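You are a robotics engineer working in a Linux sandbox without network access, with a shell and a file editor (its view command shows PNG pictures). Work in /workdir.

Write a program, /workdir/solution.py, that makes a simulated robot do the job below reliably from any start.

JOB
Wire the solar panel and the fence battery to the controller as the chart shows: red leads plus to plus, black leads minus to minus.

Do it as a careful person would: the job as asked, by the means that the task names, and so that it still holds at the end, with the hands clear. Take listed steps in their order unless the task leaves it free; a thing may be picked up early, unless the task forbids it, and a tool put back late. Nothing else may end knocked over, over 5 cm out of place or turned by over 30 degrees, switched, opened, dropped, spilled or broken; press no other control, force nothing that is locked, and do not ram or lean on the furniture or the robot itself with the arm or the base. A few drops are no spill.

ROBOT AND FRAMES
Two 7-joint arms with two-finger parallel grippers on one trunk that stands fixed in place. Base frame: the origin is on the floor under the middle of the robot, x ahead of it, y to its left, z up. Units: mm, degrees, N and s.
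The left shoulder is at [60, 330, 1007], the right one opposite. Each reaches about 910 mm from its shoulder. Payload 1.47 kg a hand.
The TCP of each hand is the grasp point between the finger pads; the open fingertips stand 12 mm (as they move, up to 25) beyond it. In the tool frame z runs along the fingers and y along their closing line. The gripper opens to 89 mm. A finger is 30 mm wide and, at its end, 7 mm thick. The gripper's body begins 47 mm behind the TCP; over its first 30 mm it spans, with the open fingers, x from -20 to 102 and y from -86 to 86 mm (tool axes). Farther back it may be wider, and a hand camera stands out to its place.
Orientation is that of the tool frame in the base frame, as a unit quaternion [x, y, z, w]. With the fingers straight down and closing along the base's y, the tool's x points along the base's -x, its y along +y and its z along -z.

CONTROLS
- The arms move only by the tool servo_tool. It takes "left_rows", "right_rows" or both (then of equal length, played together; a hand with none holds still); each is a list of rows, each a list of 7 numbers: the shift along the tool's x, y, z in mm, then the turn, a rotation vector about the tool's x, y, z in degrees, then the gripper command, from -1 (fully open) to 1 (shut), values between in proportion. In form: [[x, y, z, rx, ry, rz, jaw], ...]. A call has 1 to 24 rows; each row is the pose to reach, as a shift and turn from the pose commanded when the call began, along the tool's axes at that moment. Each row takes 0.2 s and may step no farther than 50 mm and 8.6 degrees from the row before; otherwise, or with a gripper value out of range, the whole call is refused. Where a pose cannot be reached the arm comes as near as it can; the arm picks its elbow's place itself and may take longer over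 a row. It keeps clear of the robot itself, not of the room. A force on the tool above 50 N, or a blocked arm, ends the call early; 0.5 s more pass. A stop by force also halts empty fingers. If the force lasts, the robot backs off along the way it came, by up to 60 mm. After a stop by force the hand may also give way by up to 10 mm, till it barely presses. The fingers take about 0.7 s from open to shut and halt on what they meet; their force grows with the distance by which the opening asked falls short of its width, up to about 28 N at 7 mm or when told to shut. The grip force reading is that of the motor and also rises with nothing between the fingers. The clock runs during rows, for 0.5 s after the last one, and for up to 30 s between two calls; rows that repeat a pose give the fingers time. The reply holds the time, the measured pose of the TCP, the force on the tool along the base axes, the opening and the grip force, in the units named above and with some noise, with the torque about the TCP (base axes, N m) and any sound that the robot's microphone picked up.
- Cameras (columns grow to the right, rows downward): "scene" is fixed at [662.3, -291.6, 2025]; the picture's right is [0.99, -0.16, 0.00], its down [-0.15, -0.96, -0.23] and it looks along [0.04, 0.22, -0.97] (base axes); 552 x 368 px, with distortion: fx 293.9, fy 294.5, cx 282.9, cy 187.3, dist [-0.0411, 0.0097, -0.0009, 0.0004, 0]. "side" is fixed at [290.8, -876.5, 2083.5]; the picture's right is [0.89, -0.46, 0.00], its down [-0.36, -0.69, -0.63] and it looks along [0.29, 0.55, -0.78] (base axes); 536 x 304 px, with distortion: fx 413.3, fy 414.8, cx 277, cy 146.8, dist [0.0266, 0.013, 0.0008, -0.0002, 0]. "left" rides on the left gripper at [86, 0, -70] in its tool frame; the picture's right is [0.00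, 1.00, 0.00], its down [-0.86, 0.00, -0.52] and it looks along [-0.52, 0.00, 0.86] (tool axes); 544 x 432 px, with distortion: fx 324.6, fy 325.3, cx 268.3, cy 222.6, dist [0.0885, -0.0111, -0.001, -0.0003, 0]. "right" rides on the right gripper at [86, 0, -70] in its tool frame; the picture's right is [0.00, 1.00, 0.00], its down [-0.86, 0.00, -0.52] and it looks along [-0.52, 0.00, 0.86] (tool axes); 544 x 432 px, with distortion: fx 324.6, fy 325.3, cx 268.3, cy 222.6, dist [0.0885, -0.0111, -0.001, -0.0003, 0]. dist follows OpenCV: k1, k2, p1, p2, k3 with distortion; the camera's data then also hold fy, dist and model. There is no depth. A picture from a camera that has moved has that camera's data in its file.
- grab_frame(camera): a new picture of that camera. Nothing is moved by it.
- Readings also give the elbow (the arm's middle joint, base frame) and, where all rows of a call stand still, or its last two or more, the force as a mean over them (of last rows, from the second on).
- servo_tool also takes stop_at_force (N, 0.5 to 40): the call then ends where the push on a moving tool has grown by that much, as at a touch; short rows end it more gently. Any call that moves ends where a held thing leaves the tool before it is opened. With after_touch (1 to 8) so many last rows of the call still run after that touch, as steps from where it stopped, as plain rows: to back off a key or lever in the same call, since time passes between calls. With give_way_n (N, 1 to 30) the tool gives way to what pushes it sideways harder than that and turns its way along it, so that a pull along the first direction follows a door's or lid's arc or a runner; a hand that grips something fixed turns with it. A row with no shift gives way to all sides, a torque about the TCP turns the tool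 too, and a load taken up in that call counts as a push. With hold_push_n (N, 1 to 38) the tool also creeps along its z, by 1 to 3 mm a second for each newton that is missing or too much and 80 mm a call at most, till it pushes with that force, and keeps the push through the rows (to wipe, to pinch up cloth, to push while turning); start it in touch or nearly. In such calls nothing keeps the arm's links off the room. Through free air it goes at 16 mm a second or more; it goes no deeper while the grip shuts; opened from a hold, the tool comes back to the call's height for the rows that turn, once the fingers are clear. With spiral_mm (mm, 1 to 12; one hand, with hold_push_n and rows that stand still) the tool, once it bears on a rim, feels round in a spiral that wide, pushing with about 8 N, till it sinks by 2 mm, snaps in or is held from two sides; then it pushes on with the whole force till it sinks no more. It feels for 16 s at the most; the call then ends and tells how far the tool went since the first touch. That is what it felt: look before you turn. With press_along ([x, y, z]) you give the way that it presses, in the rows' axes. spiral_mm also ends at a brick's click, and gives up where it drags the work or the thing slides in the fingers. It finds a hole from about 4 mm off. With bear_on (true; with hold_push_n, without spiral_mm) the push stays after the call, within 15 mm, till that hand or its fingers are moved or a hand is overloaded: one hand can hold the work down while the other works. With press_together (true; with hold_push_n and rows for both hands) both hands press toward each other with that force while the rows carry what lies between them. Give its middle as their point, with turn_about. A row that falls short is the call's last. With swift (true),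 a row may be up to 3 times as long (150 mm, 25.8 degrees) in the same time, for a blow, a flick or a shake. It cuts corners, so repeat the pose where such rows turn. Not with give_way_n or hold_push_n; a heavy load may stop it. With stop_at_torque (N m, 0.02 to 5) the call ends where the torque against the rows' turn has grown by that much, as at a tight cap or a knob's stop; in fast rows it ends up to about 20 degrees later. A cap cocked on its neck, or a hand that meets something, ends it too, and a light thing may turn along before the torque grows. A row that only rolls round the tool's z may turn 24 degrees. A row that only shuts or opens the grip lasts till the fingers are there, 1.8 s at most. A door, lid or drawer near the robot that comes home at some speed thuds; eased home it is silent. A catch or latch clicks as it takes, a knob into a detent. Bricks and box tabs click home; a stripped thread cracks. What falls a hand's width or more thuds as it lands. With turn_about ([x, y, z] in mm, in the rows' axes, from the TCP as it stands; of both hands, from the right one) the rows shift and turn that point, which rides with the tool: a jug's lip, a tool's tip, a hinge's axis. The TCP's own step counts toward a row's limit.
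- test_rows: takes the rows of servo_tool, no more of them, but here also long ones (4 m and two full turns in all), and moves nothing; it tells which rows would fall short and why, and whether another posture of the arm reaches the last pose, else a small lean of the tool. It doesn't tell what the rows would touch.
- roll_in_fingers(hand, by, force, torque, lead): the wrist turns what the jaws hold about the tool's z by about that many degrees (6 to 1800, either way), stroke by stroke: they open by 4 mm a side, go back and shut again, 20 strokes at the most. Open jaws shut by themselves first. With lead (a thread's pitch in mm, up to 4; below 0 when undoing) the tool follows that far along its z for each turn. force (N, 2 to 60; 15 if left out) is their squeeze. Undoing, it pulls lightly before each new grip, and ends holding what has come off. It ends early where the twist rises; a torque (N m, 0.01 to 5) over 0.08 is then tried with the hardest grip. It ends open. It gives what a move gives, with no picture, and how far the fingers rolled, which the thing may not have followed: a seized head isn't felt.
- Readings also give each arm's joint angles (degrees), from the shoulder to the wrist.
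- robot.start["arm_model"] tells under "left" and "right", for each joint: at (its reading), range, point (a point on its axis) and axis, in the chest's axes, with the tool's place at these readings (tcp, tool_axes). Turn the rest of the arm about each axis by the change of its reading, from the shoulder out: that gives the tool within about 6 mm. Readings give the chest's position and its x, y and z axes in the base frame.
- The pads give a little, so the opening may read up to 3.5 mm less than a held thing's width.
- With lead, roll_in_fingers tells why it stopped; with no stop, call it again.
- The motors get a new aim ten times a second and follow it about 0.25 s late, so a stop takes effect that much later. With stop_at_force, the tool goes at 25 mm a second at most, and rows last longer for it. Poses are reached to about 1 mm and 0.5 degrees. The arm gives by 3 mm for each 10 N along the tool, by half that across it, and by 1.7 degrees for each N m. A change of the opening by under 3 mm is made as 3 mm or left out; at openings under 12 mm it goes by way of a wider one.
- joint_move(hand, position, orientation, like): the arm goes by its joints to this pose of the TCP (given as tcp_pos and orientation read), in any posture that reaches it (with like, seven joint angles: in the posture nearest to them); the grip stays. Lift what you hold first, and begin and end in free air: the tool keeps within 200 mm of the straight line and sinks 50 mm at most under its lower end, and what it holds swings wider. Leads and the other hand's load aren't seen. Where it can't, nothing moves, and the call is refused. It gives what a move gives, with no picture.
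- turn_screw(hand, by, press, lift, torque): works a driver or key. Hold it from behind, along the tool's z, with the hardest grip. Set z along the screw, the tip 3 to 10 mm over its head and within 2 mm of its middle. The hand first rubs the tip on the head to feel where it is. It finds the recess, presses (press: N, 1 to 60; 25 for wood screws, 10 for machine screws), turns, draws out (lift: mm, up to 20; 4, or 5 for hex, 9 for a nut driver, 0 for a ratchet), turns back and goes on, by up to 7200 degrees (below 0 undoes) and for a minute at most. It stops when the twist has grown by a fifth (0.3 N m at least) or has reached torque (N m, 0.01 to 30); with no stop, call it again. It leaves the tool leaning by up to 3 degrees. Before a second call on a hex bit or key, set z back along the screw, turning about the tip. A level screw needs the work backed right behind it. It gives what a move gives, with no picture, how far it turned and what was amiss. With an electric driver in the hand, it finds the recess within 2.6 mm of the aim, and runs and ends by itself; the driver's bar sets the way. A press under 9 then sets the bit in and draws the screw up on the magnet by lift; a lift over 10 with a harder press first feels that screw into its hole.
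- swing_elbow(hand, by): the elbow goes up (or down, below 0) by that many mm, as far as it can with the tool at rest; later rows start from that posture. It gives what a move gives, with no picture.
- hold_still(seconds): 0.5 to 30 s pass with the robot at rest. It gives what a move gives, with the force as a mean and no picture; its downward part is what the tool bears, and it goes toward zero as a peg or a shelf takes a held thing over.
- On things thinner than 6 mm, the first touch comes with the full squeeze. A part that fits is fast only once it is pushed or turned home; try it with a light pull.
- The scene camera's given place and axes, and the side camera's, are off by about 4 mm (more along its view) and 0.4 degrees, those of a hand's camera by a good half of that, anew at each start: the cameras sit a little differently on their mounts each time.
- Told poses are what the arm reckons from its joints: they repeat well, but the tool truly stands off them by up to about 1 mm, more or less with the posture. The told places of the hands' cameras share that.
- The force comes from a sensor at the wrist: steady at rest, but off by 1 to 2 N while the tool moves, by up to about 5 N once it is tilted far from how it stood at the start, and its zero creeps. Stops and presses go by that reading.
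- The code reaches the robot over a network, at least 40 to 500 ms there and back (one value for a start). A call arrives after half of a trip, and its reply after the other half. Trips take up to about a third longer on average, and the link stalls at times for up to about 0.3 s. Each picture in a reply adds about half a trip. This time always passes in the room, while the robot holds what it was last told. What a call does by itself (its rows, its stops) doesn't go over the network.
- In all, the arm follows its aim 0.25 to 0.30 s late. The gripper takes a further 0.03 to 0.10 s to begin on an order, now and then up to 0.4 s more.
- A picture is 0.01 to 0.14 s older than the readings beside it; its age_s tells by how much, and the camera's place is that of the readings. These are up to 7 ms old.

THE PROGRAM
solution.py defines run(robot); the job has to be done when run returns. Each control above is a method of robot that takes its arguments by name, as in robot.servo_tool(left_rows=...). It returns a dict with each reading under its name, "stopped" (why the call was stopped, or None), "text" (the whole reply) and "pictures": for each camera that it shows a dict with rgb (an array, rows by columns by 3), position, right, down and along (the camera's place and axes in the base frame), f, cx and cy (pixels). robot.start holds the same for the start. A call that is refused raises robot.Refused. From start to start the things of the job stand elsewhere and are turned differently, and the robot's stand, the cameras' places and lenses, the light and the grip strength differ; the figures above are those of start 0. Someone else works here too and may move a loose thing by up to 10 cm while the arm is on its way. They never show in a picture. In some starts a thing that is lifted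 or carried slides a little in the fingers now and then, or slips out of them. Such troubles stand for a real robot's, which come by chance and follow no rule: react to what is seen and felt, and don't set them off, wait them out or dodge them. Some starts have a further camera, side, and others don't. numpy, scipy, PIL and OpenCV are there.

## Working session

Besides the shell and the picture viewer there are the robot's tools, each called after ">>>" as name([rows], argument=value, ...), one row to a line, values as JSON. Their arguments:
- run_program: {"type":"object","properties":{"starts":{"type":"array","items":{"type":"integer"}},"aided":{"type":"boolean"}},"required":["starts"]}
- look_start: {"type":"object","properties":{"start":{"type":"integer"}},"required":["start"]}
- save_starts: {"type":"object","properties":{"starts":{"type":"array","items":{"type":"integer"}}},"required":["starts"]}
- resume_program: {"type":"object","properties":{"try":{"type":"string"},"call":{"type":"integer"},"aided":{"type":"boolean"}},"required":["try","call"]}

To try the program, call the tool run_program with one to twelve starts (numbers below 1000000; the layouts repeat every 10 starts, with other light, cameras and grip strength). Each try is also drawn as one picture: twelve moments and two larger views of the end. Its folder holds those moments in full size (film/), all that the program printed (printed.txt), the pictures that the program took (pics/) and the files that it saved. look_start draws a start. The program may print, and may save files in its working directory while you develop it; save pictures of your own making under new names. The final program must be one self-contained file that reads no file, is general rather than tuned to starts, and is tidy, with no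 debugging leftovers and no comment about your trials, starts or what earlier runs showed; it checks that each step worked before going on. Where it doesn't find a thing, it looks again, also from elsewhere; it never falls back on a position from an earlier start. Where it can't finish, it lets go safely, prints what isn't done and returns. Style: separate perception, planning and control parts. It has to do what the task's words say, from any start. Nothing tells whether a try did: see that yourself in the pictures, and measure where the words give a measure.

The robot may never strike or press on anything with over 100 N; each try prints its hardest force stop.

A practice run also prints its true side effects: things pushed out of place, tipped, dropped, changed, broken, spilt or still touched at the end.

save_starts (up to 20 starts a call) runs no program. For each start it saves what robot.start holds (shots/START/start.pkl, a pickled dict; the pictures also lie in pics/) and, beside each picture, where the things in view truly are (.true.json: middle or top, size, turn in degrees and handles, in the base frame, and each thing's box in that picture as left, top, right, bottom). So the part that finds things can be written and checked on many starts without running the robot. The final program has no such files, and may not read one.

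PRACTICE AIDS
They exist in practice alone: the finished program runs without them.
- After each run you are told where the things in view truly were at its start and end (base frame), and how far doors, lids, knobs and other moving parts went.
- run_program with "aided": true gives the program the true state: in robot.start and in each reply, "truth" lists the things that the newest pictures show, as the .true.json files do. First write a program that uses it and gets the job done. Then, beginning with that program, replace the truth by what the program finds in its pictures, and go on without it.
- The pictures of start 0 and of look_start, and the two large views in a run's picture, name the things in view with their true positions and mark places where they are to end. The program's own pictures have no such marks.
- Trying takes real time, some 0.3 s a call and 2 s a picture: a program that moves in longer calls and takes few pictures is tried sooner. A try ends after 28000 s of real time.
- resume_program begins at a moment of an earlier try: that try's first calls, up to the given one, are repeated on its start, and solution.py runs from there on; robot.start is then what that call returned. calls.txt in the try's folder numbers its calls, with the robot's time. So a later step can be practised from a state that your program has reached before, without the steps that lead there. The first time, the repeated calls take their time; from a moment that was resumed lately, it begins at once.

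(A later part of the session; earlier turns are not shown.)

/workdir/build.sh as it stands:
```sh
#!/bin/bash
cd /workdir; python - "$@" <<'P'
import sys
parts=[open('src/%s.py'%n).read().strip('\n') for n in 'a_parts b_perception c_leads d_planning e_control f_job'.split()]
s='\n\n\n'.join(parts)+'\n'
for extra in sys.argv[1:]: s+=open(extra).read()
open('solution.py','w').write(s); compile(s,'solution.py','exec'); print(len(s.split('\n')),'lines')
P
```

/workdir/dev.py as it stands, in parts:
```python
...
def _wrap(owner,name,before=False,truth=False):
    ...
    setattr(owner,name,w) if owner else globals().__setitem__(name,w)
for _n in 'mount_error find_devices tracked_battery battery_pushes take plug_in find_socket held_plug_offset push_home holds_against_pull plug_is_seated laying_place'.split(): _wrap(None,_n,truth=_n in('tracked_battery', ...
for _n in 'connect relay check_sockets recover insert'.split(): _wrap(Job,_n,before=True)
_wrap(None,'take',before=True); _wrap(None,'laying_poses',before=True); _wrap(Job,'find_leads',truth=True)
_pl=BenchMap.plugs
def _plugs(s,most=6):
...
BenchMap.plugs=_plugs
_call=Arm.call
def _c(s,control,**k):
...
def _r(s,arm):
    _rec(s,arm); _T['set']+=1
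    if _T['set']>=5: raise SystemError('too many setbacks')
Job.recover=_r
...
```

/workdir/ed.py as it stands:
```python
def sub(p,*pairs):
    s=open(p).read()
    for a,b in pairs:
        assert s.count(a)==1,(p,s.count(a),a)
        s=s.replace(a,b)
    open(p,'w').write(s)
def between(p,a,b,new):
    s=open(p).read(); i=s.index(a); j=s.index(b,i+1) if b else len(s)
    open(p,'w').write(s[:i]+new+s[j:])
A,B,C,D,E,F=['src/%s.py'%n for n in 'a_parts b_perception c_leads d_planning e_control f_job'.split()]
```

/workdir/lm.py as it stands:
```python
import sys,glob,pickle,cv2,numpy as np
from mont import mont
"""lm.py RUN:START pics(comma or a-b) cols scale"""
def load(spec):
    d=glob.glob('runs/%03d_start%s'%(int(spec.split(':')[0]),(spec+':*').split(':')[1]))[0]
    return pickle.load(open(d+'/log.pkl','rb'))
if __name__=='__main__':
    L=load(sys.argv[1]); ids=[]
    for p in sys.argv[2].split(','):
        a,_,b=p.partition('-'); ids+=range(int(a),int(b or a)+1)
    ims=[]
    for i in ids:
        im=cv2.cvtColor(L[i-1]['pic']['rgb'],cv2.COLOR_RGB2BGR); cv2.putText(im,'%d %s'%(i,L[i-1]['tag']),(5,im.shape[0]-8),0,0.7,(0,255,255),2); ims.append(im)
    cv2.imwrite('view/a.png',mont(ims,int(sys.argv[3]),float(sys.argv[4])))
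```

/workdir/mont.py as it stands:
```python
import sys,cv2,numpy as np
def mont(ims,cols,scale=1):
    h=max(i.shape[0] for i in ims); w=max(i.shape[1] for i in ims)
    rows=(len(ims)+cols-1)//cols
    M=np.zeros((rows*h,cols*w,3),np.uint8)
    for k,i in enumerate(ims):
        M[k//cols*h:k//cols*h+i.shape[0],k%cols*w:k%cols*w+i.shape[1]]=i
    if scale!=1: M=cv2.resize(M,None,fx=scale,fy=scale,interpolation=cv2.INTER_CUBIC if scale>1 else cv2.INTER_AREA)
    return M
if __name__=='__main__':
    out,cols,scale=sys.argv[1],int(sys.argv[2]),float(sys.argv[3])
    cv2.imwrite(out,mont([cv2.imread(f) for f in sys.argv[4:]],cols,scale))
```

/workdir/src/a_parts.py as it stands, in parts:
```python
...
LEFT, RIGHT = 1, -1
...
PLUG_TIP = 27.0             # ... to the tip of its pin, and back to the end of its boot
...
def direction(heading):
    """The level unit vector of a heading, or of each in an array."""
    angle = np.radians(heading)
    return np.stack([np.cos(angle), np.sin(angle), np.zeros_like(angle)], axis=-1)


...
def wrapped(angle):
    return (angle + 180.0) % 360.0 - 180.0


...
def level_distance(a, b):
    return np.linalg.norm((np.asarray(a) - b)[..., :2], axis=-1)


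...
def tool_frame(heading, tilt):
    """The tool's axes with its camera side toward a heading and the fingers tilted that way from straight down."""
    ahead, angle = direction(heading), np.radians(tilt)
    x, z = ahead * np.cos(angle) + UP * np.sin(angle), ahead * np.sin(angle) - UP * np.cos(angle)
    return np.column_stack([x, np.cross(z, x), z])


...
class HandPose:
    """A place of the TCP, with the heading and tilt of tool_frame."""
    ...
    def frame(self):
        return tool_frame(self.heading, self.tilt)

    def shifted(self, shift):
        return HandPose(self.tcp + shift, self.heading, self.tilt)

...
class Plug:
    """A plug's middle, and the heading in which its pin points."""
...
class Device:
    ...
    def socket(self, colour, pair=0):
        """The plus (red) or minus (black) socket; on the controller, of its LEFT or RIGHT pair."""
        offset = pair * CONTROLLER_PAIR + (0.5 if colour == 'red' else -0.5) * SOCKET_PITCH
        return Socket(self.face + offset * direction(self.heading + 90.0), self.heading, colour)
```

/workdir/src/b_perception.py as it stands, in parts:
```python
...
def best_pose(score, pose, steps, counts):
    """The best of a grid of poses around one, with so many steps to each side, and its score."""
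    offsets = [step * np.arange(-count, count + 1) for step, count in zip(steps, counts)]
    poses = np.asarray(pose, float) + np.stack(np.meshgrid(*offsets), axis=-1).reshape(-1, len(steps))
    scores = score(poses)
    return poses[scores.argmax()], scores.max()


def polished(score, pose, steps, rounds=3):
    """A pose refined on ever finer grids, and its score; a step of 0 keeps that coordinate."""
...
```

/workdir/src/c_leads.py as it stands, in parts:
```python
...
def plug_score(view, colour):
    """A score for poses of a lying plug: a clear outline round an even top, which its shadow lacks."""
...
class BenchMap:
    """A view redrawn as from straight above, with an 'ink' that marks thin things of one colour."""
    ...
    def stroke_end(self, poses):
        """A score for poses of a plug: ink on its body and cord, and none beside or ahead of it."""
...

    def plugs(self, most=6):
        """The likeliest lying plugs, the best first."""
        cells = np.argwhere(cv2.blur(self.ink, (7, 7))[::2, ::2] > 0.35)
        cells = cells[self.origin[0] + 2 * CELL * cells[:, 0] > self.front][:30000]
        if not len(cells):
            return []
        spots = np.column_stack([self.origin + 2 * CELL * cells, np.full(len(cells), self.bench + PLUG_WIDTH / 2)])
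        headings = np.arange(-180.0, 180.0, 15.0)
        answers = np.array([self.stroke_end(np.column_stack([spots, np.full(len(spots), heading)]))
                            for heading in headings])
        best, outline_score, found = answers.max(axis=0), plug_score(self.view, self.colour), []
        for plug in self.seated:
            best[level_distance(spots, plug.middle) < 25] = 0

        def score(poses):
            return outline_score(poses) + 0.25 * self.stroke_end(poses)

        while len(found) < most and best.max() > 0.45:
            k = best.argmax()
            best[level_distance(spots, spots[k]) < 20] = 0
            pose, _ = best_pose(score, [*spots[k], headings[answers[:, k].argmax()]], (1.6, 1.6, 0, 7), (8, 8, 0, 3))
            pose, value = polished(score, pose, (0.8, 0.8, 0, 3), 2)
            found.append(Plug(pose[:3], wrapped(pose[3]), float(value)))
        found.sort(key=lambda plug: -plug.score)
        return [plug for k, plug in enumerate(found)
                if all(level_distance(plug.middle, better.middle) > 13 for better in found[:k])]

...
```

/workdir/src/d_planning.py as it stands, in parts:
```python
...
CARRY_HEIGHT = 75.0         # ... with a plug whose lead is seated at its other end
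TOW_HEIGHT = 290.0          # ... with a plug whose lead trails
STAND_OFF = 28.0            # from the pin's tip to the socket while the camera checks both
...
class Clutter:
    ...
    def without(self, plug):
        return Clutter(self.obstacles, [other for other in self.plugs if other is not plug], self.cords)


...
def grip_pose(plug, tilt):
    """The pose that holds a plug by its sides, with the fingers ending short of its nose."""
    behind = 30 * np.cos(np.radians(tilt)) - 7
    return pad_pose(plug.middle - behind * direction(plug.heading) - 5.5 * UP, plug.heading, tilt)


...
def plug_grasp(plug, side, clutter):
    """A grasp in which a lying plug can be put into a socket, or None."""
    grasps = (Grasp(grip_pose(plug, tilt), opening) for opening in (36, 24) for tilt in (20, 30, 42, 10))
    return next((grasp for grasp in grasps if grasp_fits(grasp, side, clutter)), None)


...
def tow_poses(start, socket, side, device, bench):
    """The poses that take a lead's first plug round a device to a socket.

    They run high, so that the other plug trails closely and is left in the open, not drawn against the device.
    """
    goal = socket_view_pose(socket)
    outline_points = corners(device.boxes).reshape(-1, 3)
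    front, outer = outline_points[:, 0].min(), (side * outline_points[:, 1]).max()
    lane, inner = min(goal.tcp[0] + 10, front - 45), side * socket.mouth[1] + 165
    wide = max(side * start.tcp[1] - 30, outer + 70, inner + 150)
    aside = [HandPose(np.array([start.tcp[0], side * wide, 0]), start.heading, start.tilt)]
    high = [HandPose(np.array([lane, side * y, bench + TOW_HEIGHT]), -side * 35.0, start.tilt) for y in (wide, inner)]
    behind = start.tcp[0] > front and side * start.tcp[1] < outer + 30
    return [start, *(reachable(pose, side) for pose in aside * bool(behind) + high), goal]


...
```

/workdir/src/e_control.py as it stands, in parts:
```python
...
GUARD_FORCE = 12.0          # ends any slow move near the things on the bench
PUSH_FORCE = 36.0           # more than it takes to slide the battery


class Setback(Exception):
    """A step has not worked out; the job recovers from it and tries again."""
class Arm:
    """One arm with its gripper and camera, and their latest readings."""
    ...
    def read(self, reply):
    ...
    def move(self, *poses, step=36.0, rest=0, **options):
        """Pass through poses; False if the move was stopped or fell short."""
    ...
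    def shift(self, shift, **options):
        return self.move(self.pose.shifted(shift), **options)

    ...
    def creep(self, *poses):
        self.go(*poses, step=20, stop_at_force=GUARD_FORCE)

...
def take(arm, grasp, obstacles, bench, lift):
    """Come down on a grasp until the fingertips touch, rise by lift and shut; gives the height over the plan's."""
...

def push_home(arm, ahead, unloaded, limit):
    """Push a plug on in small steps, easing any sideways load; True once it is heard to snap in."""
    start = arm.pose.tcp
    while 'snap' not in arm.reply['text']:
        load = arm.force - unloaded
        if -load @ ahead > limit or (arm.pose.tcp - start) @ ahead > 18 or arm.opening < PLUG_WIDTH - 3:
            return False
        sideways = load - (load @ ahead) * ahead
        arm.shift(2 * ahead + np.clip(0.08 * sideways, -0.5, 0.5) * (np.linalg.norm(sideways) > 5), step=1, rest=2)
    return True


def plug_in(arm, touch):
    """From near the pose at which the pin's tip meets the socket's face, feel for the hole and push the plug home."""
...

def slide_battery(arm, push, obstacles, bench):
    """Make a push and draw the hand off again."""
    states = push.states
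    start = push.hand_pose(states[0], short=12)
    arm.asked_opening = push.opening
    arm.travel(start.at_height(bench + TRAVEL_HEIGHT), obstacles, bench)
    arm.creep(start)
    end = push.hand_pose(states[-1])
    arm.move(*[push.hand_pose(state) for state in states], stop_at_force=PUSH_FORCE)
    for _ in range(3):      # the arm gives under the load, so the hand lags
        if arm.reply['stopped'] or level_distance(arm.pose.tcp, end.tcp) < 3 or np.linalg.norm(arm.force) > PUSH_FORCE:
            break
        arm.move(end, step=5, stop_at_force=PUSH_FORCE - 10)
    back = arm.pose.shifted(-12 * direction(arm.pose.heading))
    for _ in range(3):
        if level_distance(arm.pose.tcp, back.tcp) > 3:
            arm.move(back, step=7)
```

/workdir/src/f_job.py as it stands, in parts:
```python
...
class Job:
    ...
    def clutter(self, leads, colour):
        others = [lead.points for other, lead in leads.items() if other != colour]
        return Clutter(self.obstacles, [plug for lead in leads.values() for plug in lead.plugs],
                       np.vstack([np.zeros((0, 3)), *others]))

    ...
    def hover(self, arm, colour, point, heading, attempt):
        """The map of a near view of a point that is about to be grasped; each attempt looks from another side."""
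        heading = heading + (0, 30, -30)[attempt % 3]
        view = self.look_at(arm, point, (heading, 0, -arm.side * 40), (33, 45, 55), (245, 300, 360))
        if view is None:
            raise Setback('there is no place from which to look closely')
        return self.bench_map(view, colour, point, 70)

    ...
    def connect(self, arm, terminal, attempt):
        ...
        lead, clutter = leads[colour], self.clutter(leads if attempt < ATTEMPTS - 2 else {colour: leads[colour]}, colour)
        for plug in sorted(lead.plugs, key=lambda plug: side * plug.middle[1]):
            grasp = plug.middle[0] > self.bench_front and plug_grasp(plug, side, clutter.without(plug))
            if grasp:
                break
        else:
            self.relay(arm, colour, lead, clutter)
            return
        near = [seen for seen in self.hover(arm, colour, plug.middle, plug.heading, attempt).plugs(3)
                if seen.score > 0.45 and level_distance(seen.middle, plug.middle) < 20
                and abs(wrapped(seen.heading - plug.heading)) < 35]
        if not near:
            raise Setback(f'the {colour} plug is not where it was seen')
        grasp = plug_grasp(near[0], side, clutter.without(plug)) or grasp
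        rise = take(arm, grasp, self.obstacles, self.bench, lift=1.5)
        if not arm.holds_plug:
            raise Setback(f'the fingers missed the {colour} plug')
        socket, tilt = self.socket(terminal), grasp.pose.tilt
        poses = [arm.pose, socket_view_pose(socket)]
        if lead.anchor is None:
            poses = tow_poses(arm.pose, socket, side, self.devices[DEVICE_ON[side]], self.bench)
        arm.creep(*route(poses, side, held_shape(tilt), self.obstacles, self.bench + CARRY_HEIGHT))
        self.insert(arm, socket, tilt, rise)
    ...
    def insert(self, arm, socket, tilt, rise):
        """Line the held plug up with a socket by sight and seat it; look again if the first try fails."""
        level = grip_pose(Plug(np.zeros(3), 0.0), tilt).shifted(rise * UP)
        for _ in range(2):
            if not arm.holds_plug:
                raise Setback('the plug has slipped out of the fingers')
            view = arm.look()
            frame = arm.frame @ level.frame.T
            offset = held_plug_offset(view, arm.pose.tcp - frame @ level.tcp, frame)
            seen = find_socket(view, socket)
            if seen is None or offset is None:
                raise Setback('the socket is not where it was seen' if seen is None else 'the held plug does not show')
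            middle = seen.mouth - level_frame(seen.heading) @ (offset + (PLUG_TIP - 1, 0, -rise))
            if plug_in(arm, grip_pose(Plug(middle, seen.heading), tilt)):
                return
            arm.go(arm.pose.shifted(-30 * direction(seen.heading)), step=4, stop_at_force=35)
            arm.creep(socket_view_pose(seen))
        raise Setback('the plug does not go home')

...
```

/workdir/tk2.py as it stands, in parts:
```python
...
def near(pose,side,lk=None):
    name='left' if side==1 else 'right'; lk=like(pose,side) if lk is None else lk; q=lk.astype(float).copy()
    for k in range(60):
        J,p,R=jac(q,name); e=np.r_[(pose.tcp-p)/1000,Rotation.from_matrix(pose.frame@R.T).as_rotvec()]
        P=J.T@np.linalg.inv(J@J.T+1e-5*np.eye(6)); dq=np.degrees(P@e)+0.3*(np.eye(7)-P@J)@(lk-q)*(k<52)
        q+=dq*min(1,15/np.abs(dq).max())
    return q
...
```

```bash
cd /workdir && cat > ins.py <<'E'
import sys,glob,re,numpy as np
for d in sorted(glob.glob('runs/*')):
    if int(d[5:8])<int(sys.argv[1]) or not glob.glob(d+'/trace.txt'): continue
    cur=None
    for l in open(d+'/trace.txt'):
        nums=lambda s:[float(x) for x in re.findall(r'-?\d+\.?\d*',s)]
        if '> insert' in l: head=nums(l.split('insert')[1]); n=l.split()[0]
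        if 'held_plug_offset' in l: cur=dict(off=l.split('=')[1].strip(),pts=[],sp=0,snap=None)
        elif cur is not None and ' . [' in l:
            v=nums(l.split(' . ')[1])[:6]; 
            if 'spiral' in l: cur['sp']+=1
            if 'snap' in l and cur['snap'] is None: cur['snap']=len(cur['pts'])
            cur['pts'].append(v)
        elif cur is not None and 'plug_in =' in l:
            P=np.array(cur['pts']); k=cur['snap'] if cur['snap'] is not None else len(P)-1; m=P[:k+1][P[:k+1,3].argmin()]
            print(d[5:],n,'y%5.0f tilt %d rise %.1f'%(head[1],head[4],head[5]),cur['off'].ljust(18),'first',np.round(P[0,:3]-P[k,:3],1),'steps',k,'spirals',cur['sp'],'maxF',m[3:],l.split('=')[1].strip()); cur=None
E
python ins.py 15; python lm.py 20:0 41,42,45,22,31,30 3 1.0
```

```text
019_start0 63 y    7 tilt 20 rise -2.9 [ 2.  -0.5  0. ]   first [-4.4  0.  -0.8] steps 8 spirals 0 maxF [-29.   -9.5   3.8] False
019_start0 63 y    7 tilt 20 rise -2.9 [ 2.  -0.5  0. ]   first [-7.5 -0.6 -0.5] steps 6 spirals 0 maxF [-20.6  -6.5   2.8] True
019_start0 110 y -164 tilt 30 rise -3.0 [-0.5 -1.   0. ]   first [-6.5 -0.8 -0.4] steps 4 spirals 0 maxF [-14.5  -5.8   3.6] True
019_start0 144 y  -38 tilt 20 rise -2.5 [ 0.5 -0.5  0. ]   first [-10.3   0.1   0. ] steps 6 spirals 0 maxF [-14.1  -4.8   2.8] True
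019_start2 82 y   10 tilt 42 rise -3.0 [-0.5 -1.   0. ]   first [-9.7 -0.5  0. ] steps 6 spirals 0 maxF [-17.8  -5.    4.7] True
019_start2 113 y -159 tilt 20 rise -3.2 [ 3. -1.  0.]      first [-8.9 -0.1 -0.2] steps 5 spirals 0 maxF [-15.   -4.6   5.7] True
019_start2 149 y  -35 tilt 20 rise -3.7 [ 1.  -0.5  0. ]   first [-8.6  0.3 -0.6] steps 5 spirals 0 maxF [-14.1  -3.8   5.7] True
019_start2 180 y -204 tilt 20 rise -2.5 [ 0. -1.  0.]      first [-7.4 -0.2  0. ] steps 6 spirals 0 maxF [-15.6  -4.5   4.8] True
019_start2 221 y   70 tilt 42 rise -2.3 [0.5 0.  0. ]      first [-8.7  0.   0. ] steps 5 spirals 0 maxF [-13.8   2.9   1.1] True
019_start2 257 y  220 tilt 20 rise -2.6 [1.5 1.  0. ]      first [-6.5  0.   0. ] steps 4 spirals 0 maxF [-14.7   1.6   3.7] True
019_start2 287 y  115 tilt 20 rise -3.2 [2. 0. 0.]         first [-8.4  0.1  0.1] steps 5 spirals 0 maxF [-13.7   2.    4.6] True
019_start2 320 y  265 tilt 20 rise -2.7 [1.5 0.  0. ]      first [-5.3  0.2 -0.2] steps 3 spirals 0 maxF [-13.1   1.1   4.5] True
020_start0 62 y    7 tilt 20 rise -2.9 [ 2. -1.  0.]      first [-7.   0.  -0.8] steps 6 spirals 0 maxF [-19.2  -6.2   3.2] True
020_start0 95 y -164 tilt 20 rise -3.1 [ 3.  -0.5  0. ]   first [-10.3  -0.6  -0.3] steps 6 spirals 0 maxF [-14.   -4.5   4.1] True
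020_start0 130 y  -38 tilt 20 rise -3.6 [ 1.5 -0.5  0. ]   first [-8.6  0.1 -2.5] steps 14 spirals 1 maxF [-27.9  -7.7   6.3] False
020_start0 130 y  -38 tilt 20 rise -3.6 [ 1. -1.  0.]      first [-8.3  2.  -3.8] steps 14 spirals 1 maxF [-27.6  -7.2   6.7] False
020_start0 207 y  -38 tilt 20 rise -2.8 [-0.5 -1.   0. ]   first [-9.5  1.1  2. ] steps 12 spirals 0 maxF [-26.8  -7.7   3.6] False
020_start0 207 y  -38 tilt 20 rise -2.8 [ 0.  -0.5  0. ]   first [-7.  -0.1 -0.7] steps 6 spirals 0 maxF [-19.9  -6.5   2.7] True
020_start0 261 y -208 tilt 30 rise -2.4 [ 3.5 -0.5  0. ]   first [-9.2 -0.8 -0.1] steps 5 spirals 0 maxF [-13.2  -5.4   3.7] True
020_start8 52 y   10 tilt 20 rise -1.4 [ 1.  -0.5  0. ]   first [-8.7  0.3 -0.3] steps 5 spirals 0 maxF [-13.4  -5.4   3.9] True
020_start8 84 y -156 tilt 20 rise -2.6 [ 2.5 -0.5  0. ]   first [-10.1   1.5  -0.1] steps 7 spirals 0 maxF [-16.3  -2.    2. ] True
020_start8 121 y  -35 tilt 20 rise -2.5 [1.5 0.  0. ]      first [-9.8  0.1 -0.3] steps 5 spirals 0 maxF [-13.1  -3.5   2.8] True
020_start8 153 y -200 tilt 20 rise -2.7 [1.5 0.  0. ]      first [-6.9  1.3 -0.2] steps 5 spirals 0 maxF [-16.4  -2.2   2.3] True
020_start8 195 y   70 tilt 20 rise -3.6 [ 0.  -0.5  0. ]   first [-9.8 -0.3 -0.1] steps 6 spirals 0 maxF [-15.1   5.9   6.1] True
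020_start8 228 y  220 tilt 20 rise -2.7 [ 3.5 -0.5  0. ]   first [-9.2  0.4 -0.1] steps 5 spirals 0 maxF [-12.2   4.8   4.4] True
020_start8 258 y  115 tilt 20 rise -3.0 [ 0.5 -1.   0. ]   first [-8.4 -0.2 -0.4] steps 5 spirals 0 maxF [-13.1   4.5   4.2] True
020_start8 290 y  265 tilt 20 rise -2.9 [1. 0. 0.]         first [-9.1 -0.2  0. ] steps 5 spirals 0 maxF [-13.8   5.6   3.6] True
```

View /workdir/view/a.png

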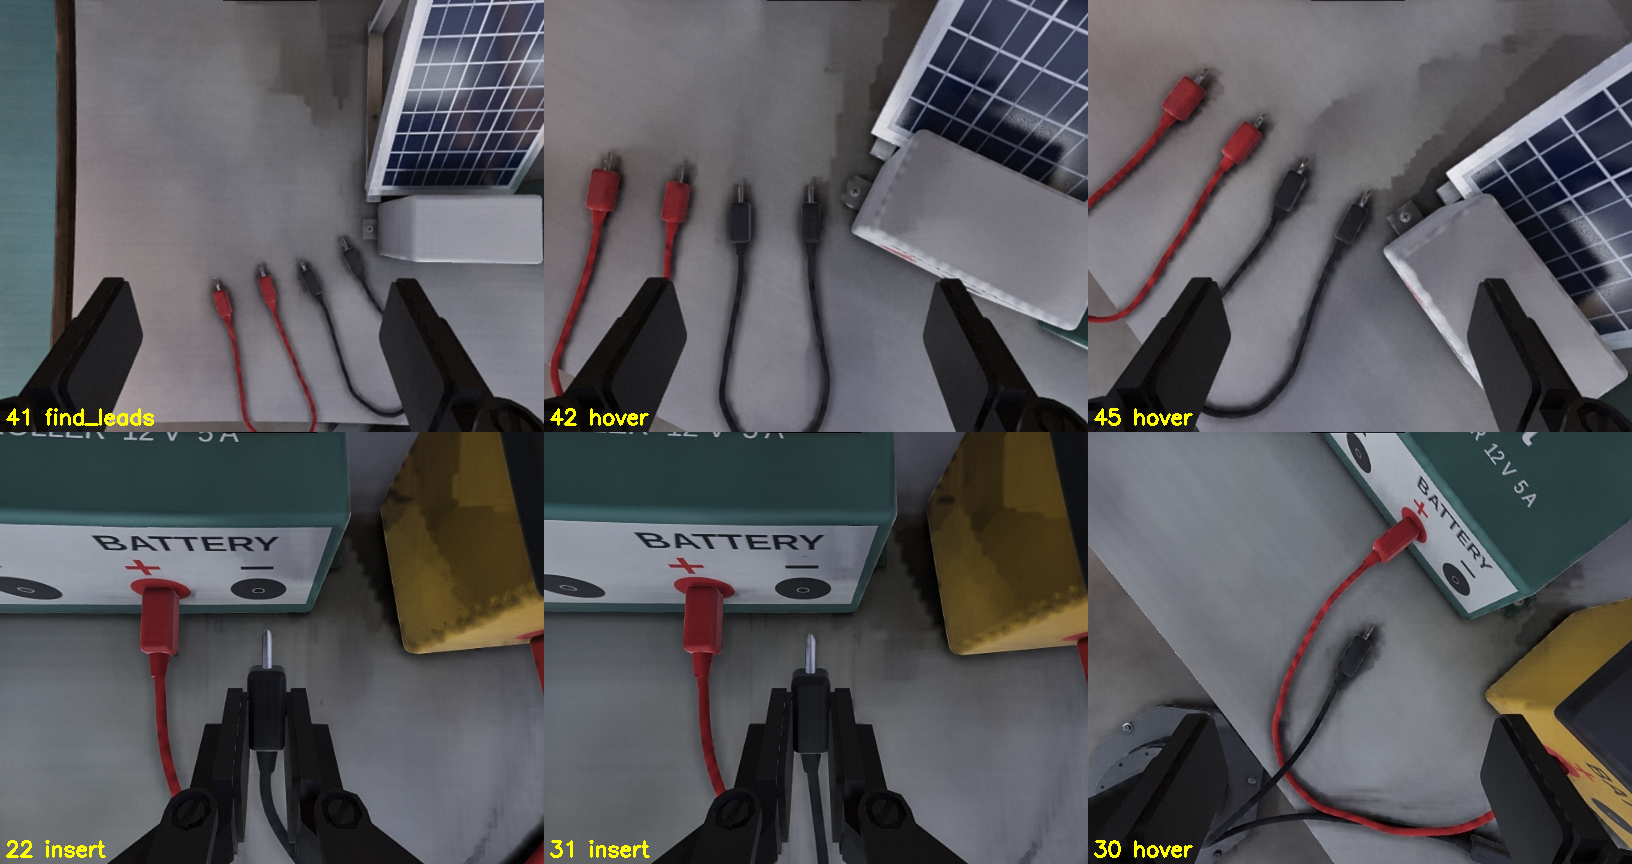

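```bash
cd /workdir && cat > x2.py <<'E'

def run(robot):
    arm=Arm(robot,RIGHT); arm.asked_opening=0; ahead=direction(-0.6)
    def show(tag):
        T=np.array(arm.reply['right_torque']); F=arm.force
        tip=arm.frame@(grip_pose(Plug(np.zeros(3),0.),20).frame.T@(np.array([PLUG_TIP-3,0,0])-grip_pose(Plug(np.zeros(3),0.),20).tcp))/1000
        print(tag,np.round(arm.pose.tcp,1),'h %.1f t %.1f'%(arm.pose.heading,arm.pose.tilt),'F',F,'T',T,'T@pin',np.round(T-np.cross(tip,F),3),[l for l in arm.reply['text'].split('\n') if 'heard' in l])
    show('start'); unloaded=np.array([0,-0.5,0])
    for k in range(14):
        load=arm.force-unloaded; side=load-(load@ahead)*ahead
        arm.shift(2*ahead*(-load@ahead<24)+np.clip(0.4*side,-1.5,1.5),step=1,rest=2); show(k)
        if 'snap' in arm.reply['text']: break
E
./build.sh x2.py
```

```text
1505 lines
```

>>> resume_program(try="runs/020_start0", call=139, aided=true)

```text
start 0: the program ran to its end; ended at 307 s after 14 calls; force stops 0; side effects: sk black1 lead b is still touched; picture: runs/021_start0/film.png
truly, at the start (base frame, mm): red lead middle [551.0, 420.0, 743.0]; red plug middle [646.0, 479.0, 747.0], turned -73.0 degrees; red plug middle [662.0, 427.0, 747.0], turned -73.0 degrees; black lead middle [586.0, 305.0, 743.0]; black plug middle [670.0, 377.0, 747.0], turned -63.0 degrees; black plug middle [695.0, 329.0, 747.0], turned -63.0 degrees; red lead middle [568.0, -335.0, 743.0]; red plug middle [676.0, -307.0, 747.0], turned -89.0 degrees; red plug middle [677.0, -361.0, 747.0], turned -89.0 degrees; black lead middle [718.0, -381.0, 743.0]; black plug middle [784.0, -286.0, 747.0], turned -69.0 degrees; black plug middle [803.0, -336.0, 747.0], turned -69.0 degrees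; fence battery middle [653.0, -105.0, 793.0], turned -68.0 degrees
truly, at the end (base frame, mm): red lead middle [551.0, 420.0, 743.0]; red plug middle [646.0, 479.0, 747.0], turned -73.0 degrees; red plug middle [662.0, 427.0, 747.0], turned -73.0 degrees; black lead middle [586.0, 305.0, 743.0]; black plug middle [670.0, 377.0, 747.0], turned -63.0 degrees; black plug middle [695.0, 329.0, 747.0], turned -63.0 degrees; red lead middle [577.0, -73.0, 758.0]; red plug middle [687.0, 10.0, 778.0], turned -90.0 degrees; red plug middle [664.0, -165.0, 778.0], turned -85.0 degrees; black lead middle [568.0, -91.0, 780.0]; black plug middle [609.0, -205.0, 750.0], turned 127.0 degrees; black plug middle [681.0, -35.0, 780.0], turned -90.0 degrees; fence battery middle [727.0, -182.0, 793.0], turned -85.0 degrees; wiring chart middle [1049.0, -153.0, 873.0], turned -78.0 degrees
start [665.4 -33.8 802. ] h -0.5 t 19.5 F [-0.3  0.4 -0.8] T [0.07 0.01 0.04] T@pin [ 0.06  -0.029  0.024] []
0 [665.5 -33.6 802.2] h -0.5 t 19.2 F [-6.1 -2.6  1.7] T [ 0.    0.06 -0.05] T@pin [ 0.062 -0.017  0.055] []
1 [665.6 -33.7 802.3] h -0.5 t 19.1 F [-9.2 -2.1  2.3] T [-0.05  0.08 -0.08] T@pin [ 0.001 -0.048  0.006] []
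2 [665.7 -33.7 802.4] h -0.6 t 18.8 F [-12.5  -2.8   1.9] T [-0.06  0.16 -0.1 ] T@pin [ 0.008 -0.065  0.014] []
3 [665.6 -34.3 802.6] h -0.3 t 18.6 F [-14.5  -2.    1.2] T [-0.02  0.25 -0.09] T@pin [ 0.028 -0.052 -0.009] []
4 [665.8 -34.3 802.7] h -0.2 t 18.4 F [-18.7  -3.3   2.3] T [-0.05  0.28 -0.11] T@pin [ 0.03  -0.083  0.021] []
5 [666.  -34.4 802.8] h -0.1 t 18.1 F [-20.9  -2.6   1.7] T [-0.01  0.35 -0.07] T@pin [ 0.054 -0.095  0.031] []
6 [666.2 -34.4 802.8] h -0.1 t 17.9 F [-24.4  -2.5   2.3] T [-0.03  0.37 -0.09] T@pin [ 0.031 -0.139  0.007] []
7 [666.3 -34.3 802.9] h 0.1 t 17.8 F [-22.3  -0.5   0.2] T [ 0.02  0.43 -0.06] T@pin [ 0.032 -0.111 -0.039] []
8 [666.4 -34.3 803. ] h 0.1 t 17.6 F [-27.8  -3.6   2.2] T [-0.02  0.49 -0.07] T@pin [ 0.069 -0.113  0.069] []
9 [666.5 -34.5 803.1] h 0.4 t 17.5 F [-24.7   0.   -0.5] T [ 0.04  0.5  -0.04] T@pin [ 0.04  -0.133 -0.047] []
10 [666.5 -34.6 803.1] h 0.4 t 17.5 F [-24.5   0.   -0.3] T [ 0.04  0.53 -0.01] T@pin [ 0.04  -0.09  -0.017] []
11 [666.5 -34.6 803.1] h 0.5 t 17.5 F [-24.6  -0.1  -0.4] T [0.03 0.51 0.01] T@pin [ 0.033 -0.116  0.006] []
12 [666.5 -34.6 803.1] h 0.5 t 17.5 F [-24.4   0.1  -0.3] T [0.02 0.54 0.  ] T@pin [ 0.018 -0.078 -0.012] []
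13 [666.5 -34.5 803. ] h 0.3 t 17.6 F [-26.7  -2.    1.5] T [ 0.01  0.47 -0.01] T@pin [ 0.059 -0.133  0.062] []
```

```bash
cd /workdir && cat > x2.py <<'E'

def run(robot):
    arm=Arm(robot,RIGHT); arm.asked_opening=0; ahead=direction(-0.6)
    g=grip_pose(Plug(np.zeros(3),0.),20); pin=g.frame.T@(np.array([PLUG_TIP-4,0,0])-g.tcp)
    def show(tag):
        T=np.array(arm.reply['right_torque']); F=arm.force
        tip=arm.frame@pin
        print(tag,np.round(arm.pose.tcp+tip,1),'h %.1f t %.1f'%(arm.pose.heading,arm.pose.tilt),'F',F,'T@pin',np.round(T-np.cross(tip/1000,F),3),[l for l in arm.reply['text'].split('\n') if 'heard' in l])
    show('start'); unloaded=np.array([0,-0.5,0])
    for k,tilt in enumerate([20]*6+[18,16,18,20,21,22,23,24,25,26,27,28]):
        load=arm.force-unloaded; side=load-(load@ahead)*ahead
        tip=arm.pose.tcp+arm.frame@pin+np.clip(0.4*(18+load@ahead),-1,2)*ahead+np.clip(0.3*side,-1.5,1.5)
        arm.move(HandPose(tip-tool_frame(-0.6,tilt)@pin,-0.6,tilt),step=1,rest=2); show(tilt)
        if 'snap' in arm.reply['text']: break
E
./build.sh x2.py
```

```text
1507 lines
```

>>> resume_program(try="runs/020_start0", call=139, aided=true)

```text
start 0: the program ran to its end; ended at 302 s after 11 calls; force stops 0; side effects: sk black1 lead b is still touched; picture: runs/022_start0/film.png
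truly, at the start (base frame, mm): red lead middle [551.0, 420.0, 743.0]; red plug middle [646.0, 479.0, 747.0], turned -73.0 degrees; red plug middle [662.0, 427.0, 747.0], turned -73.0 degrees; black lead middle [586.0, 305.0, 743.0]; black plug middle [670.0, 377.0, 747.0], turned -63.0 degrees; black plug middle [695.0, 329.0, 747.0], turned -63.0 degrees; red lead middle [568.0, -335.0, 743.0]; red plug middle [676.0, -307.0, 747.0], turned -89.0 degrees; red plug middle [677.0, -361.0, 747.0], turned -89.0 degrees; black lead middle [718.0, -381.0, 743.0]; black plug middle [784.0, -286.0, 747.0], turned -69.0 degrees; black plug middle [803.0, -336.0, 747.0], turned -69.0 degrees; fence battery middle [653.0, -105.0, 793.0], turned -68.0 degrees
truly, at the end (base frame, mm): red lead middle [551.0, 420.0, 743.0]; red plug middle [646.0, 479.0, 747.0], turned -73.0 degrees; red plug middle [662.0, 427.0, 747.0], turned -73.0 degrees; black lead middle [586.0, 305.0, 743.0]; black plug middle [670.0, 377.0, 747.0], turned -63.0 degrees; black plug middle [695.0, 329.0, 747.0], turned -63.0 degrees; red lead middle [577.0, -73.0, 758.0]; red plug middle [687.0, 10.0, 778.0], turned -90.0 degrees; red plug middle [664.0, -165.0, 778.0], turned -85.0 degrees; black lead middle [571.0, -89.0, 777.0]; black plug middle [610.0, -203.0, 751.0], turned 103.0 degrees; black plug middle [687.0, -34.0, 778.0], turned -91.0 degrees; fence battery middle [727.0, -182.0, 793.0], turned -85.0 degrees; wiring chart middle [1049.0, -153.0, 873.0], turned -78.0 degrees
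start [703.8 -34.1 778.5] h -0.5 t 19.5 F [-0.3  0.4 -0.8] T@pin [ 0.06  -0.028  0.025] []
20 [703.9 -34.1 778.5] h -0.6 t 19.8 F [-6.5 -3.   2.4] T@pin [0.031 0.011 0.009] []
20 [703.9 -34.1 778.5] h -0.5 t 19.8 F [-9.1 -2.4  2.2] T@pin [ 0.046 -0.037  0.035] []
20 [704.2 -34.  778.5] h -0.3 t 19.6 F [-12.6  -3.    2.1] T@pin [ 0.011 -0.024  0.008] []
20 [704.6 -34.  778.7] h -0.8 t 19.8 F [-15.1  -3.    2.6] T@pin [ 0.061 -0.041  0.045] []
20 [705.  -34.1 778.7] h -0.5 t 20.1 F [-14.5  -2.1   1.5] T@pin [ 0.059 -0.066  0.025] []
20 [705.2 -34.  778.6] h -0.7 t 20.0 F [-14.9  -0.9   0.1] T@pin [ 0.001 -0.05   0.011] []
18 [705.2 -34.3 778.2] h -0.4 t 18.1 F [-20.1  -2.8   0.8] T@pin [ 0.059 -0.311  0.104] []
16 [705.1 -34.3 777.3] h -0.5 t 16.0 F [-17.5  -1.5  -0.8] T@pin [ 0.078 -0.461  0.09 ] []
18 [705.3 -34.4 777.6] h -0.5 t 17.2 F [-16.3  -0.4  -0.5] T@pin [ 0.04  -0.135  0.008] []
20 [706.5 -34.4 777.8] h -0.5 t 20.2 F [-15.   0.   1.] T@pin [0.04  0.074 0.035] []
21 [710.2 -34.2 777.8] h -0.7 t 21.4 F [-9.4  2.1 -2.4] T@pin [-0.008 -0.022  0.002] ['heard: snap']
```

```bash
cd /workdir && cat > /tmp/e4.py <<'E'
exec(open('ed.py').read())
between(E,'def push_home(','def slide_battery(','''class Insertion:
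    """Seats a held plug by feel, given the pose at which its pin's tip meets the mouth of the socket."""

    def __init__(self, arm, touch, mouth):
        self.arm, self.touch = arm, touch
        self.ahead = direction(touch.heading)
        self.tip = (mouth - touch.tcp) @ touch.frame
        self.unloaded = arm.force

    @property
    def depth(self):
        return (self.arm.pose.tcp - self.touch.tcp) @ self.ahead

    @property
    def push(self):
        return (self.unloaded - self.arm.force) @ self.ahead

    def carry_out(self):
        """True if the plug has snapped in and stays there."""
        self.arm.creep(self.touch.shifted(-18 * self.ahead), self.touch.shifted(-5 * self.ahead))
        self.unloaded = self.arm.force
        self.arm.move(self.touch.shifted(7 * self.ahead), step=1.5, stop_at_force=7)
        snapped = self.find_hole() and self.push_home()
        self.ease_off()
        return snapped and self.holds_against_pull()

    def press(self, force, rock=0.0):
        """One small step toward a push of this force, giving way to side loads and tilted about the pin by rock."""
        arm = self.arm
        sideways = arm.force - self.unloaded + self.push * self.ahead
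        tip = (arm.pose.tcp + arm.frame @ self.tip + np.clip(0.3 * sideways, -1.2, 1.2)
               + np.clip(0.5 * (force - self.push), -1, 2) * self.ahead)
        heading, tilt = self.touch.heading, self.touch.tilt + rock
        arm.move(HandPose(tip - tool_frame(heading, tilt) @ self.tip, heading, tilt), step=1, rest=2)

    def ease_off(self):
        self.arm.shift(-0.35 * max(self.push, 0) * self.ahead, step=2, rest=2)

    def find_hole(self):
        """Let the pin slide into the hole, or else feel round for it."""
        for width in (None, 4, 10):
            if width is not None:
                self.ease_off()
                self.arm.move(rest=2, hold_push_n=9, spiral_mm=width, press_along=(self.ahead @ self.arm.frame).tolist())
            for _ in range(3):
                if self.depth < IN_HOLE:
                    self.press(11)
            if self.depth >= IN_HOLE:
                return True
        return False

    def push_home(self):
        """Push ever harder, and rock a plug that binds, until it is heard to snap in."""
        for force, rock in PUSH_STEPS:
            if 'snap' in self.arm.reply['text'] or self.depth > 22 or not self.arm.holds_plug:
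                break
            self.press(force, rock)
        return 'snap' in self.arm.reply['text']

    def holds_against_pull(self):
        start = self.depth
        self.arm.shift(-(3 + 0.35 * max(self.push, 0)) * self.ahead, step=1, rest=2)
        held = start - self.depth < 2.2 and self.push < -1.5
        self.arm.shift(3 * self.ahead, step=1.5)
        return held


''')
sub(E,("PUSH_FORCE = 36.0           # more than it takes to slide the battery\n","""SLIDE_FORCE = 36.0          # more than it takes to slide the battery
IN_HOLE = 4.5               # a pin that has gone this far past the socket's face is in the hole
PUSH_STEPS = [(18, 0)] * 7 + [(20, rock) for rock in (2, 0, -2, 0, 4, 4, 0, -4, -4, 0)] + [
    (26, rock) for rock in (0, 3, 6, 6, 3, 0, -3, -6, -6, -3, 0, 0)]        # each a force and a tilt about the pin
"""))
s=open(E).read().replace('PUSH_FORCE','SLIDE_FORCE'); open(E,'w').write(s)
sub(F,("if plug_in(arm, grip_pose(Plug(middle, seen.heading), tilt)):","if Insertion(arm, grip_pose(Plug(middle, seen.heading), tilt), seen.mouth).carry_out():"))
between(F,"        near = [seen for seen","        rise = take(","""        near = self.hover(arm, colour, plug.middle, plug.heading, attempt).plug_near(plug)
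        if near.score < 0.5:
            raise Setback(f'the {colour} plug is not where it was seen')
        grasp = plug_grasp(near, side, clutter.without(plug)) or grasp
""")
sub(C,("""        best, outline_score, found = answers.max(axis=0), plug_score(self.view, self.colour), []
""","""        best, found = answers.max(axis=0), []
"""),
("""            best[level_distance(spots, plug.middle) < 25] = 0

        def score(poses):
            return outline_score(poses) + 0.25 * self.stroke_end(poses)

""","""            best[level_distance(spots, plug.middle) < 25] = 0
"""),
("""            pose, _ = best_pose(score, [*spots[k], headings[answers[:, k].argmax()]], (1.6, 1.6, 0, 7), (8, 8, 0, 3))
            pose, value = polished(score, pose, (0.8, 0.8, 0, 3), 2)
            found.append(Plug(pose[:3], wrapped(pose[3]), float(value)))
""","""            found.append(self.fitted_plug(Plug(spots[k], headings[answers[:, k].argmax()])))
"""),
("""    def plugs(self, most=6):""","""    def fitted_plug(self, guess):
        outline_score = plug_score(self.view, self.colour)

        def score(poses):
            return outline_score(poses) + 0.25 * self.stroke_end(poses)

        pose, _ = best_pose(score, [*guess.middle, guess.heading], (1.6, 1.6, 0, 7), (8, 8, 0, 3))
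        pose, value = polished(score, pose, (0.8, 0.8, 0, 3), 2)
        return Plug(pose[:3], wrapped(pose[3]), float(value))

    def plug_near(self, guess):
        \"\"\"The best fit of a plug about where one was seen before.\"\"\"
        rivals = [plug for plug in self.plugs(3) if level_distance(plug.middle, guess.middle) < 30]
        return max([self.fitted_plug(guess), *rivals], key=lambda plug: plug.score)

    def plugs(self, most=6):"""))
sub(D,("TOW_HEIGHT = 290.0 ","TOW_HEIGHT = 265.0 "),("side * socket.mouth[1] + 165","side * socket.mouth[1] + 215"),("outer + 70, inner + 150)","outer + 70, inner + 130)"))
s=open('dev.py').read()
s=s.replace("take plug_in find_socket held_plug_offset push_home holds_against_pull plug_is_seated","take find_socket held_plug_offset plug_is_seated")
i=s.index("_pl=BenchMap.plugs"); j=s.index("_call=Arm.call")
s=s[:i]+"_wrap(BenchMap,'plug_near',truth=True)\nInsertion.plug_in=Insertion.carry_out\nfor _n in 'plug_in find_hole push_home holds_against_pull'.split(): _wrap(Insertion,_n)\nInsertion.carry_out=Insertion.plug_in\n"+s[j:]
s=s.replace("_T['set']>=5","_T['set']>=7")
open('dev.py','w').write(s)
E
python /tmp/e4.py && ./build.sh dev.py
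```

```text
1595 lines
```

>>> run_program(starts=[0,3,4,6,7], aided=true)

```text
start 0: the program ran to its end; ended at 732 s after 377 calls; force stops 0; side effects: none; picture: runs/023_start0/film.png
truly, at the start (base frame, mm): red lead middle [551.0, 420.0, 743.0]; red plug middle [646.0, 479.0, 747.0], turned -73.0 degrees; red plug middle [662.0, 427.0, 747.0], turned -73.0 degrees; black lead middle [586.0, 305.0, 743.0]; black plug middle [670.0, 377.0, 747.0], turned -63.0 degrees; black plug middle [695.0, 329.0, 747.0], turned -63.0 degrees; red lead middle [568.0, -335.0, 743.0]; red plug middle [676.0, -307.0, 747.0], turned -89.0 degrees; red plug middle [677.0, -361.0, 747.0], turned -89.0 degrees; black lead middle [718.0, -381.0, 743.0]; black plug middle [784.0, -286.0, 747.0], turned -69.0 degrees; black plug middle [803.0, -336.0, 747.0], turned -69.0 degrees; fence battery middle [653.0, -105.0, 793.0], turned -68.0 degrees
truly, at the end (base frame, mm): red lead middle [583.0, 193.0, 763.0]; red plug middle [686.0, 266.0, 778.0], turned -90.0 degrees; red plug middle [686.0, 115.0, 778.0], turned -91.0 degrees; black lead middle [592.0, 149.0, 771.0]; black plug middle [687.0, 70.0, 778.0], turned -91.0 degrees; black plug middle [686.0, 220.0, 778.0], turned 22.0 degrees; red lead middle [577.0, -76.0, 760.0]; red plug middle [686.0, 10.0, 778.0], turned -89.0 degrees; red plug middle [666.0, -165.0, 778.0], turned -86.0 degrees; black lead middle [598.0, -125.0, 800.0]; black plug middle [670.0, -210.0, 778.0], turned 95.0 degrees; black plug middle [687.0, -35.0, 778.0], turned -90.0 degrees
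Done: all eight plugs are seated.
time 732.2 calls 377

start 3: the program ran to its end; ended at 351 s after 200 calls; force stops 0; side effects: none; picture: runs/023_start3/film.png
truly, at the start (base frame, mm): red lead middle [604.0, 569.0, 743.0]; red plug middle [715.0, 558.0, 747.0], turned -110.0 degrees; red plug middle [697.0, 507.0, 747.0], turned -110.0 degrees; black lead middle [534.0, 331.0, 743.0]; black plug middle [641.0, 361.0, 747.0], turned -88.0 degrees; black plug middle [643.0, 307.0, 747.0], turned -88.0 degrees; red lead middle [757.0, -293.0, 743.0]; red plug middle [853.0, -237.0, 747.0], turned -74.0 degrees; red plug middle [868.0, -289.0, 747.0], turned -73.0 degrees; black lead middle [563.0, -403.0, 743.0]; black plug middle [673.0, -395.0, 747.0], turned -100.0 degrees; black plug middle [664.0, -448.0, 747.0], turned -100.0 degrees; fence battery middle [705.0, -190.0, 793.0], turned -121.0 degrees
truly, at the end (base frame, mm): red lead middle [604.0, 569.0, 743.0]; red plug middle [715.0, 558.0, 747.0], turned -110.0 degrees; red plug middle [697.0, 507.0, 747.0], turned -110.0 degrees; black lead middle [534.0, 331.0, 743.0]; black plug middle [641.0, 361.0, 747.0], turned -88.0 degrees; black plug middle [643.0, 307.0, 747.0], turned -88.0 degrees; red lead middle [742.0, -304.0, 753.0]; red plug middle [823.0, -228.0, 747.0], turned -70.0 degrees; red plug middle [861.0, -319.0, 747.0], turned -81.0 degrees; black lead middle [563.0, -403.0, 743.0]; black plug middle [673.0, -395.0, 747.0], turned -100.0 degrees; black plug middle [664.0, -448.0, 747.0], turned -100.0 degrees; fence battery middle [703.0, -190.0, 793.0], turned -123.0 degrees; wiring chart middle [1063.0, -178.0, 873.0], turned -96.0 degrees
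Setback at the controller's battery plus socket: the hand met something
Setback at the controller's battery plus socket: the hand met something
Setback at the controller's battery plus socket: the hand met something
Setback at the controller's battery plus socket: the hand met something
Setback at the controller's battery plus socket: the hand met something
Setback at the controller's battery plus socket: the hand met something
Setback at the controller's battery plus socket: the hand met something
too many setbacks
time 351.1 calls 200

start 4: the program ran to its end; ended at 651 s after 348 calls; force stops 0; side effects: sk battery was pushed out of place; picture: runs/023_start4/film.png
truly, at the start (base frame, mm): red lead middle [716.0, 513.0, 743.0]; red plug middle [821.0, 549.0, 747.0], turned -85.0 degrees; red plug middle [825.0, 495.0, 747.0], turned -85.0 degrees; black lead middle [545.0, 313.0, 743.0]; black plug middle [643.0, 365.0, 747.0], turned -76.0 degrees; black plug middle [656.0, 312.0, 747.0], turned -76.0 degrees; red lead middle [605.0, -337.0, 743.0]; red plug middle [708.0, -294.0, 747.0], turned -81.0 degrees; red plug middle [716.0, -347.0, 747.0], turned -81.0 degrees; black lead middle [567.0, -494.0, 743.0]; black plug middle [648.0, -418.0, 747.0], turned -61.0 degrees; black plug middle [674.0, -466.0, 747.0], turned -61.0 degrees; fence battery middle [618.0, -66.0, 793.0], turned -54.0 degrees
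truly, at the end (base frame, mm): red lead middle [584.0, 190.0, 760.0]; red plug middle [686.0, 265.0, 778.0], turned -90.0 degrees; red plug middle [687.0, 115.0, 778.0], turned -90.0 degrees; black lead middle [585.0, 145.0, 759.0]; black plug middle [687.0, 220.0, 778.0], turned -90.0 degrees; black plug middle [687.0, 70.0, 778.0], turned -90.0 degrees; red lead middle [584.0, -68.0, 771.0]; red plug middle [669.0, -149.0, 778.0], turned -175.0 degrees; red plug middle [686.0, 10.0, 778.0], turned -89.0 degrees; black lead middle [574.0, -107.0, 761.0]; black plug middle [687.0, -35.0, 778.0], turned -89.0 degrees; black plug middle [664.0, -195.0, 778.0], turned -96.0 degrees
Done: all eight plugs are seated.
time 651.3 calls 348

start 6: the program ran to its end; ended at 556 s after 288 calls; force stops 0; side effects: none; picture: runs/023_start6/film.png
truly, at the start (base frame, mm): red lead middle [665.0, 463.0, 743.0]; red plug middle [741.0, 544.0, 747.0], turned -57.0 degrees; red plug middle [771.0, 499.0, 747.0], turned -57.0 degrees; black lead middle [593.0, 415.0, 744.0]; black plug middle [703.0, 415.0, 747.0], turned -105.0 degrees; black plug middle [690.0, 359.0, 747.0], turned -106.0 degrees; red lead middle [667.0, -312.0, 743.0]; red plug middle [777.0, -296.0, 747.0], turned -96.0 degrees; red plug middle [772.0, -350.0, 747.0], turned -96.0 degrees; black lead middle [749.0, -511.0, 743.0]; black plug middle [842.0, -452.0, 747.0], turned -72.0 degrees; black plug middle [859.0, -503.0, 747.0], turned -72.0 degrees; fence battery middle [774.0, -178.0, 793.0], turned -91.0 degrees
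truly, at the end (base frame, mm): red lead middle [583.0, 190.0, 761.0]; red plug middle [686.0, 266.0, 778.0], turned -90.0 degrees; red plug middle [686.0, 115.0, 778.0], turned -90.0 degrees; black lead middle [584.0, 145.0, 759.0]; black plug middle [685.0, 220.0, 778.0], turned -90.0 degrees; black plug middle [687.0, 70.0, 778.0], turned -91.0 degrees; red lead middle [610.0, -87.0, 768.0]; red plug middle [713.0, -154.0, 778.0], turned -149.0 degrees; red plug middle [686.0, 10.0, 778.0], turned -89.0 degrees; black lead middle [598.0, -120.0, 764.0]; black plug middle [686.0, -35.0, 778.0], turned -89.0 degrees; black plug middle [712.0, -199.0, 778.0], turned -91.0 degrees
Done: all eight plugs are seated.
time 555.5 calls 288

start 7: the program ran to its end; ended at 688 s after 318 calls; force stops 0; side effects: none; picture: runs/023_start7/film.png
truly, at the start (base frame, mm): red lead middle [581.0, 502.0, 743.0]; red plug middle [674.0, 562.0, 747.0], turned -69.0 degrees; red plug middle [688.0, 520.0, 747.0], turned -68.0 degrees; black lead middle [648.0, 441.0, 743.0]; black plug middle [756.0, 466.0, 747.0], turned -91.0 degrees; black plug middle [755.0, 412.0, 747.0], turned -91.0 degrees; red lead middle [669.0, -348.0, 743.0]; red plug middle [759.0, -283.0, 747.0], turned -68.0 degrees; red plug middle [779.0, -334.0, 747.0], turned -68.0 degrees; black lead middle [801.0, -357.0, 743.0]; black plug middle [904.0, -306.0, 747.0], turned -107.0 degrees; black plug middle [888.0, -358.0, 747.0], turned -107.0 degrees
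truly, at the end (base frame, mm): red lead middle [583.0, 190.0, 761.0]; red plug middle [686.0, 266.0, 778.0], turned -90.0 degrees; red plug middle [686.0, 115.0, 778.0], turned -90.0 degrees; black lead middle [585.0, 145.0, 759.0]; black plug middle [687.0, 220.0, 778.0], turned -90.0 degrees; black plug middle [687.0, 70.0, 778.0], turned -90.0 degrees; red lead middle [600.0, -74.0, 759.0]; red plug middle [687.0, 10.0, 778.0], turned -89.0 degrees; red plug middle [715.0, -143.0, 778.0], turned -90.0 degrees; black lead middle [614.0, -113.0, 794.0]; black plug middle [714.0, -189.0, 778.0], turned 179.0 degrees; black plug middle [687.0, -35.0, 778.0], turned -90.0 degrees
Done: all eight plugs are seated.
time 687.5 calls 318
```

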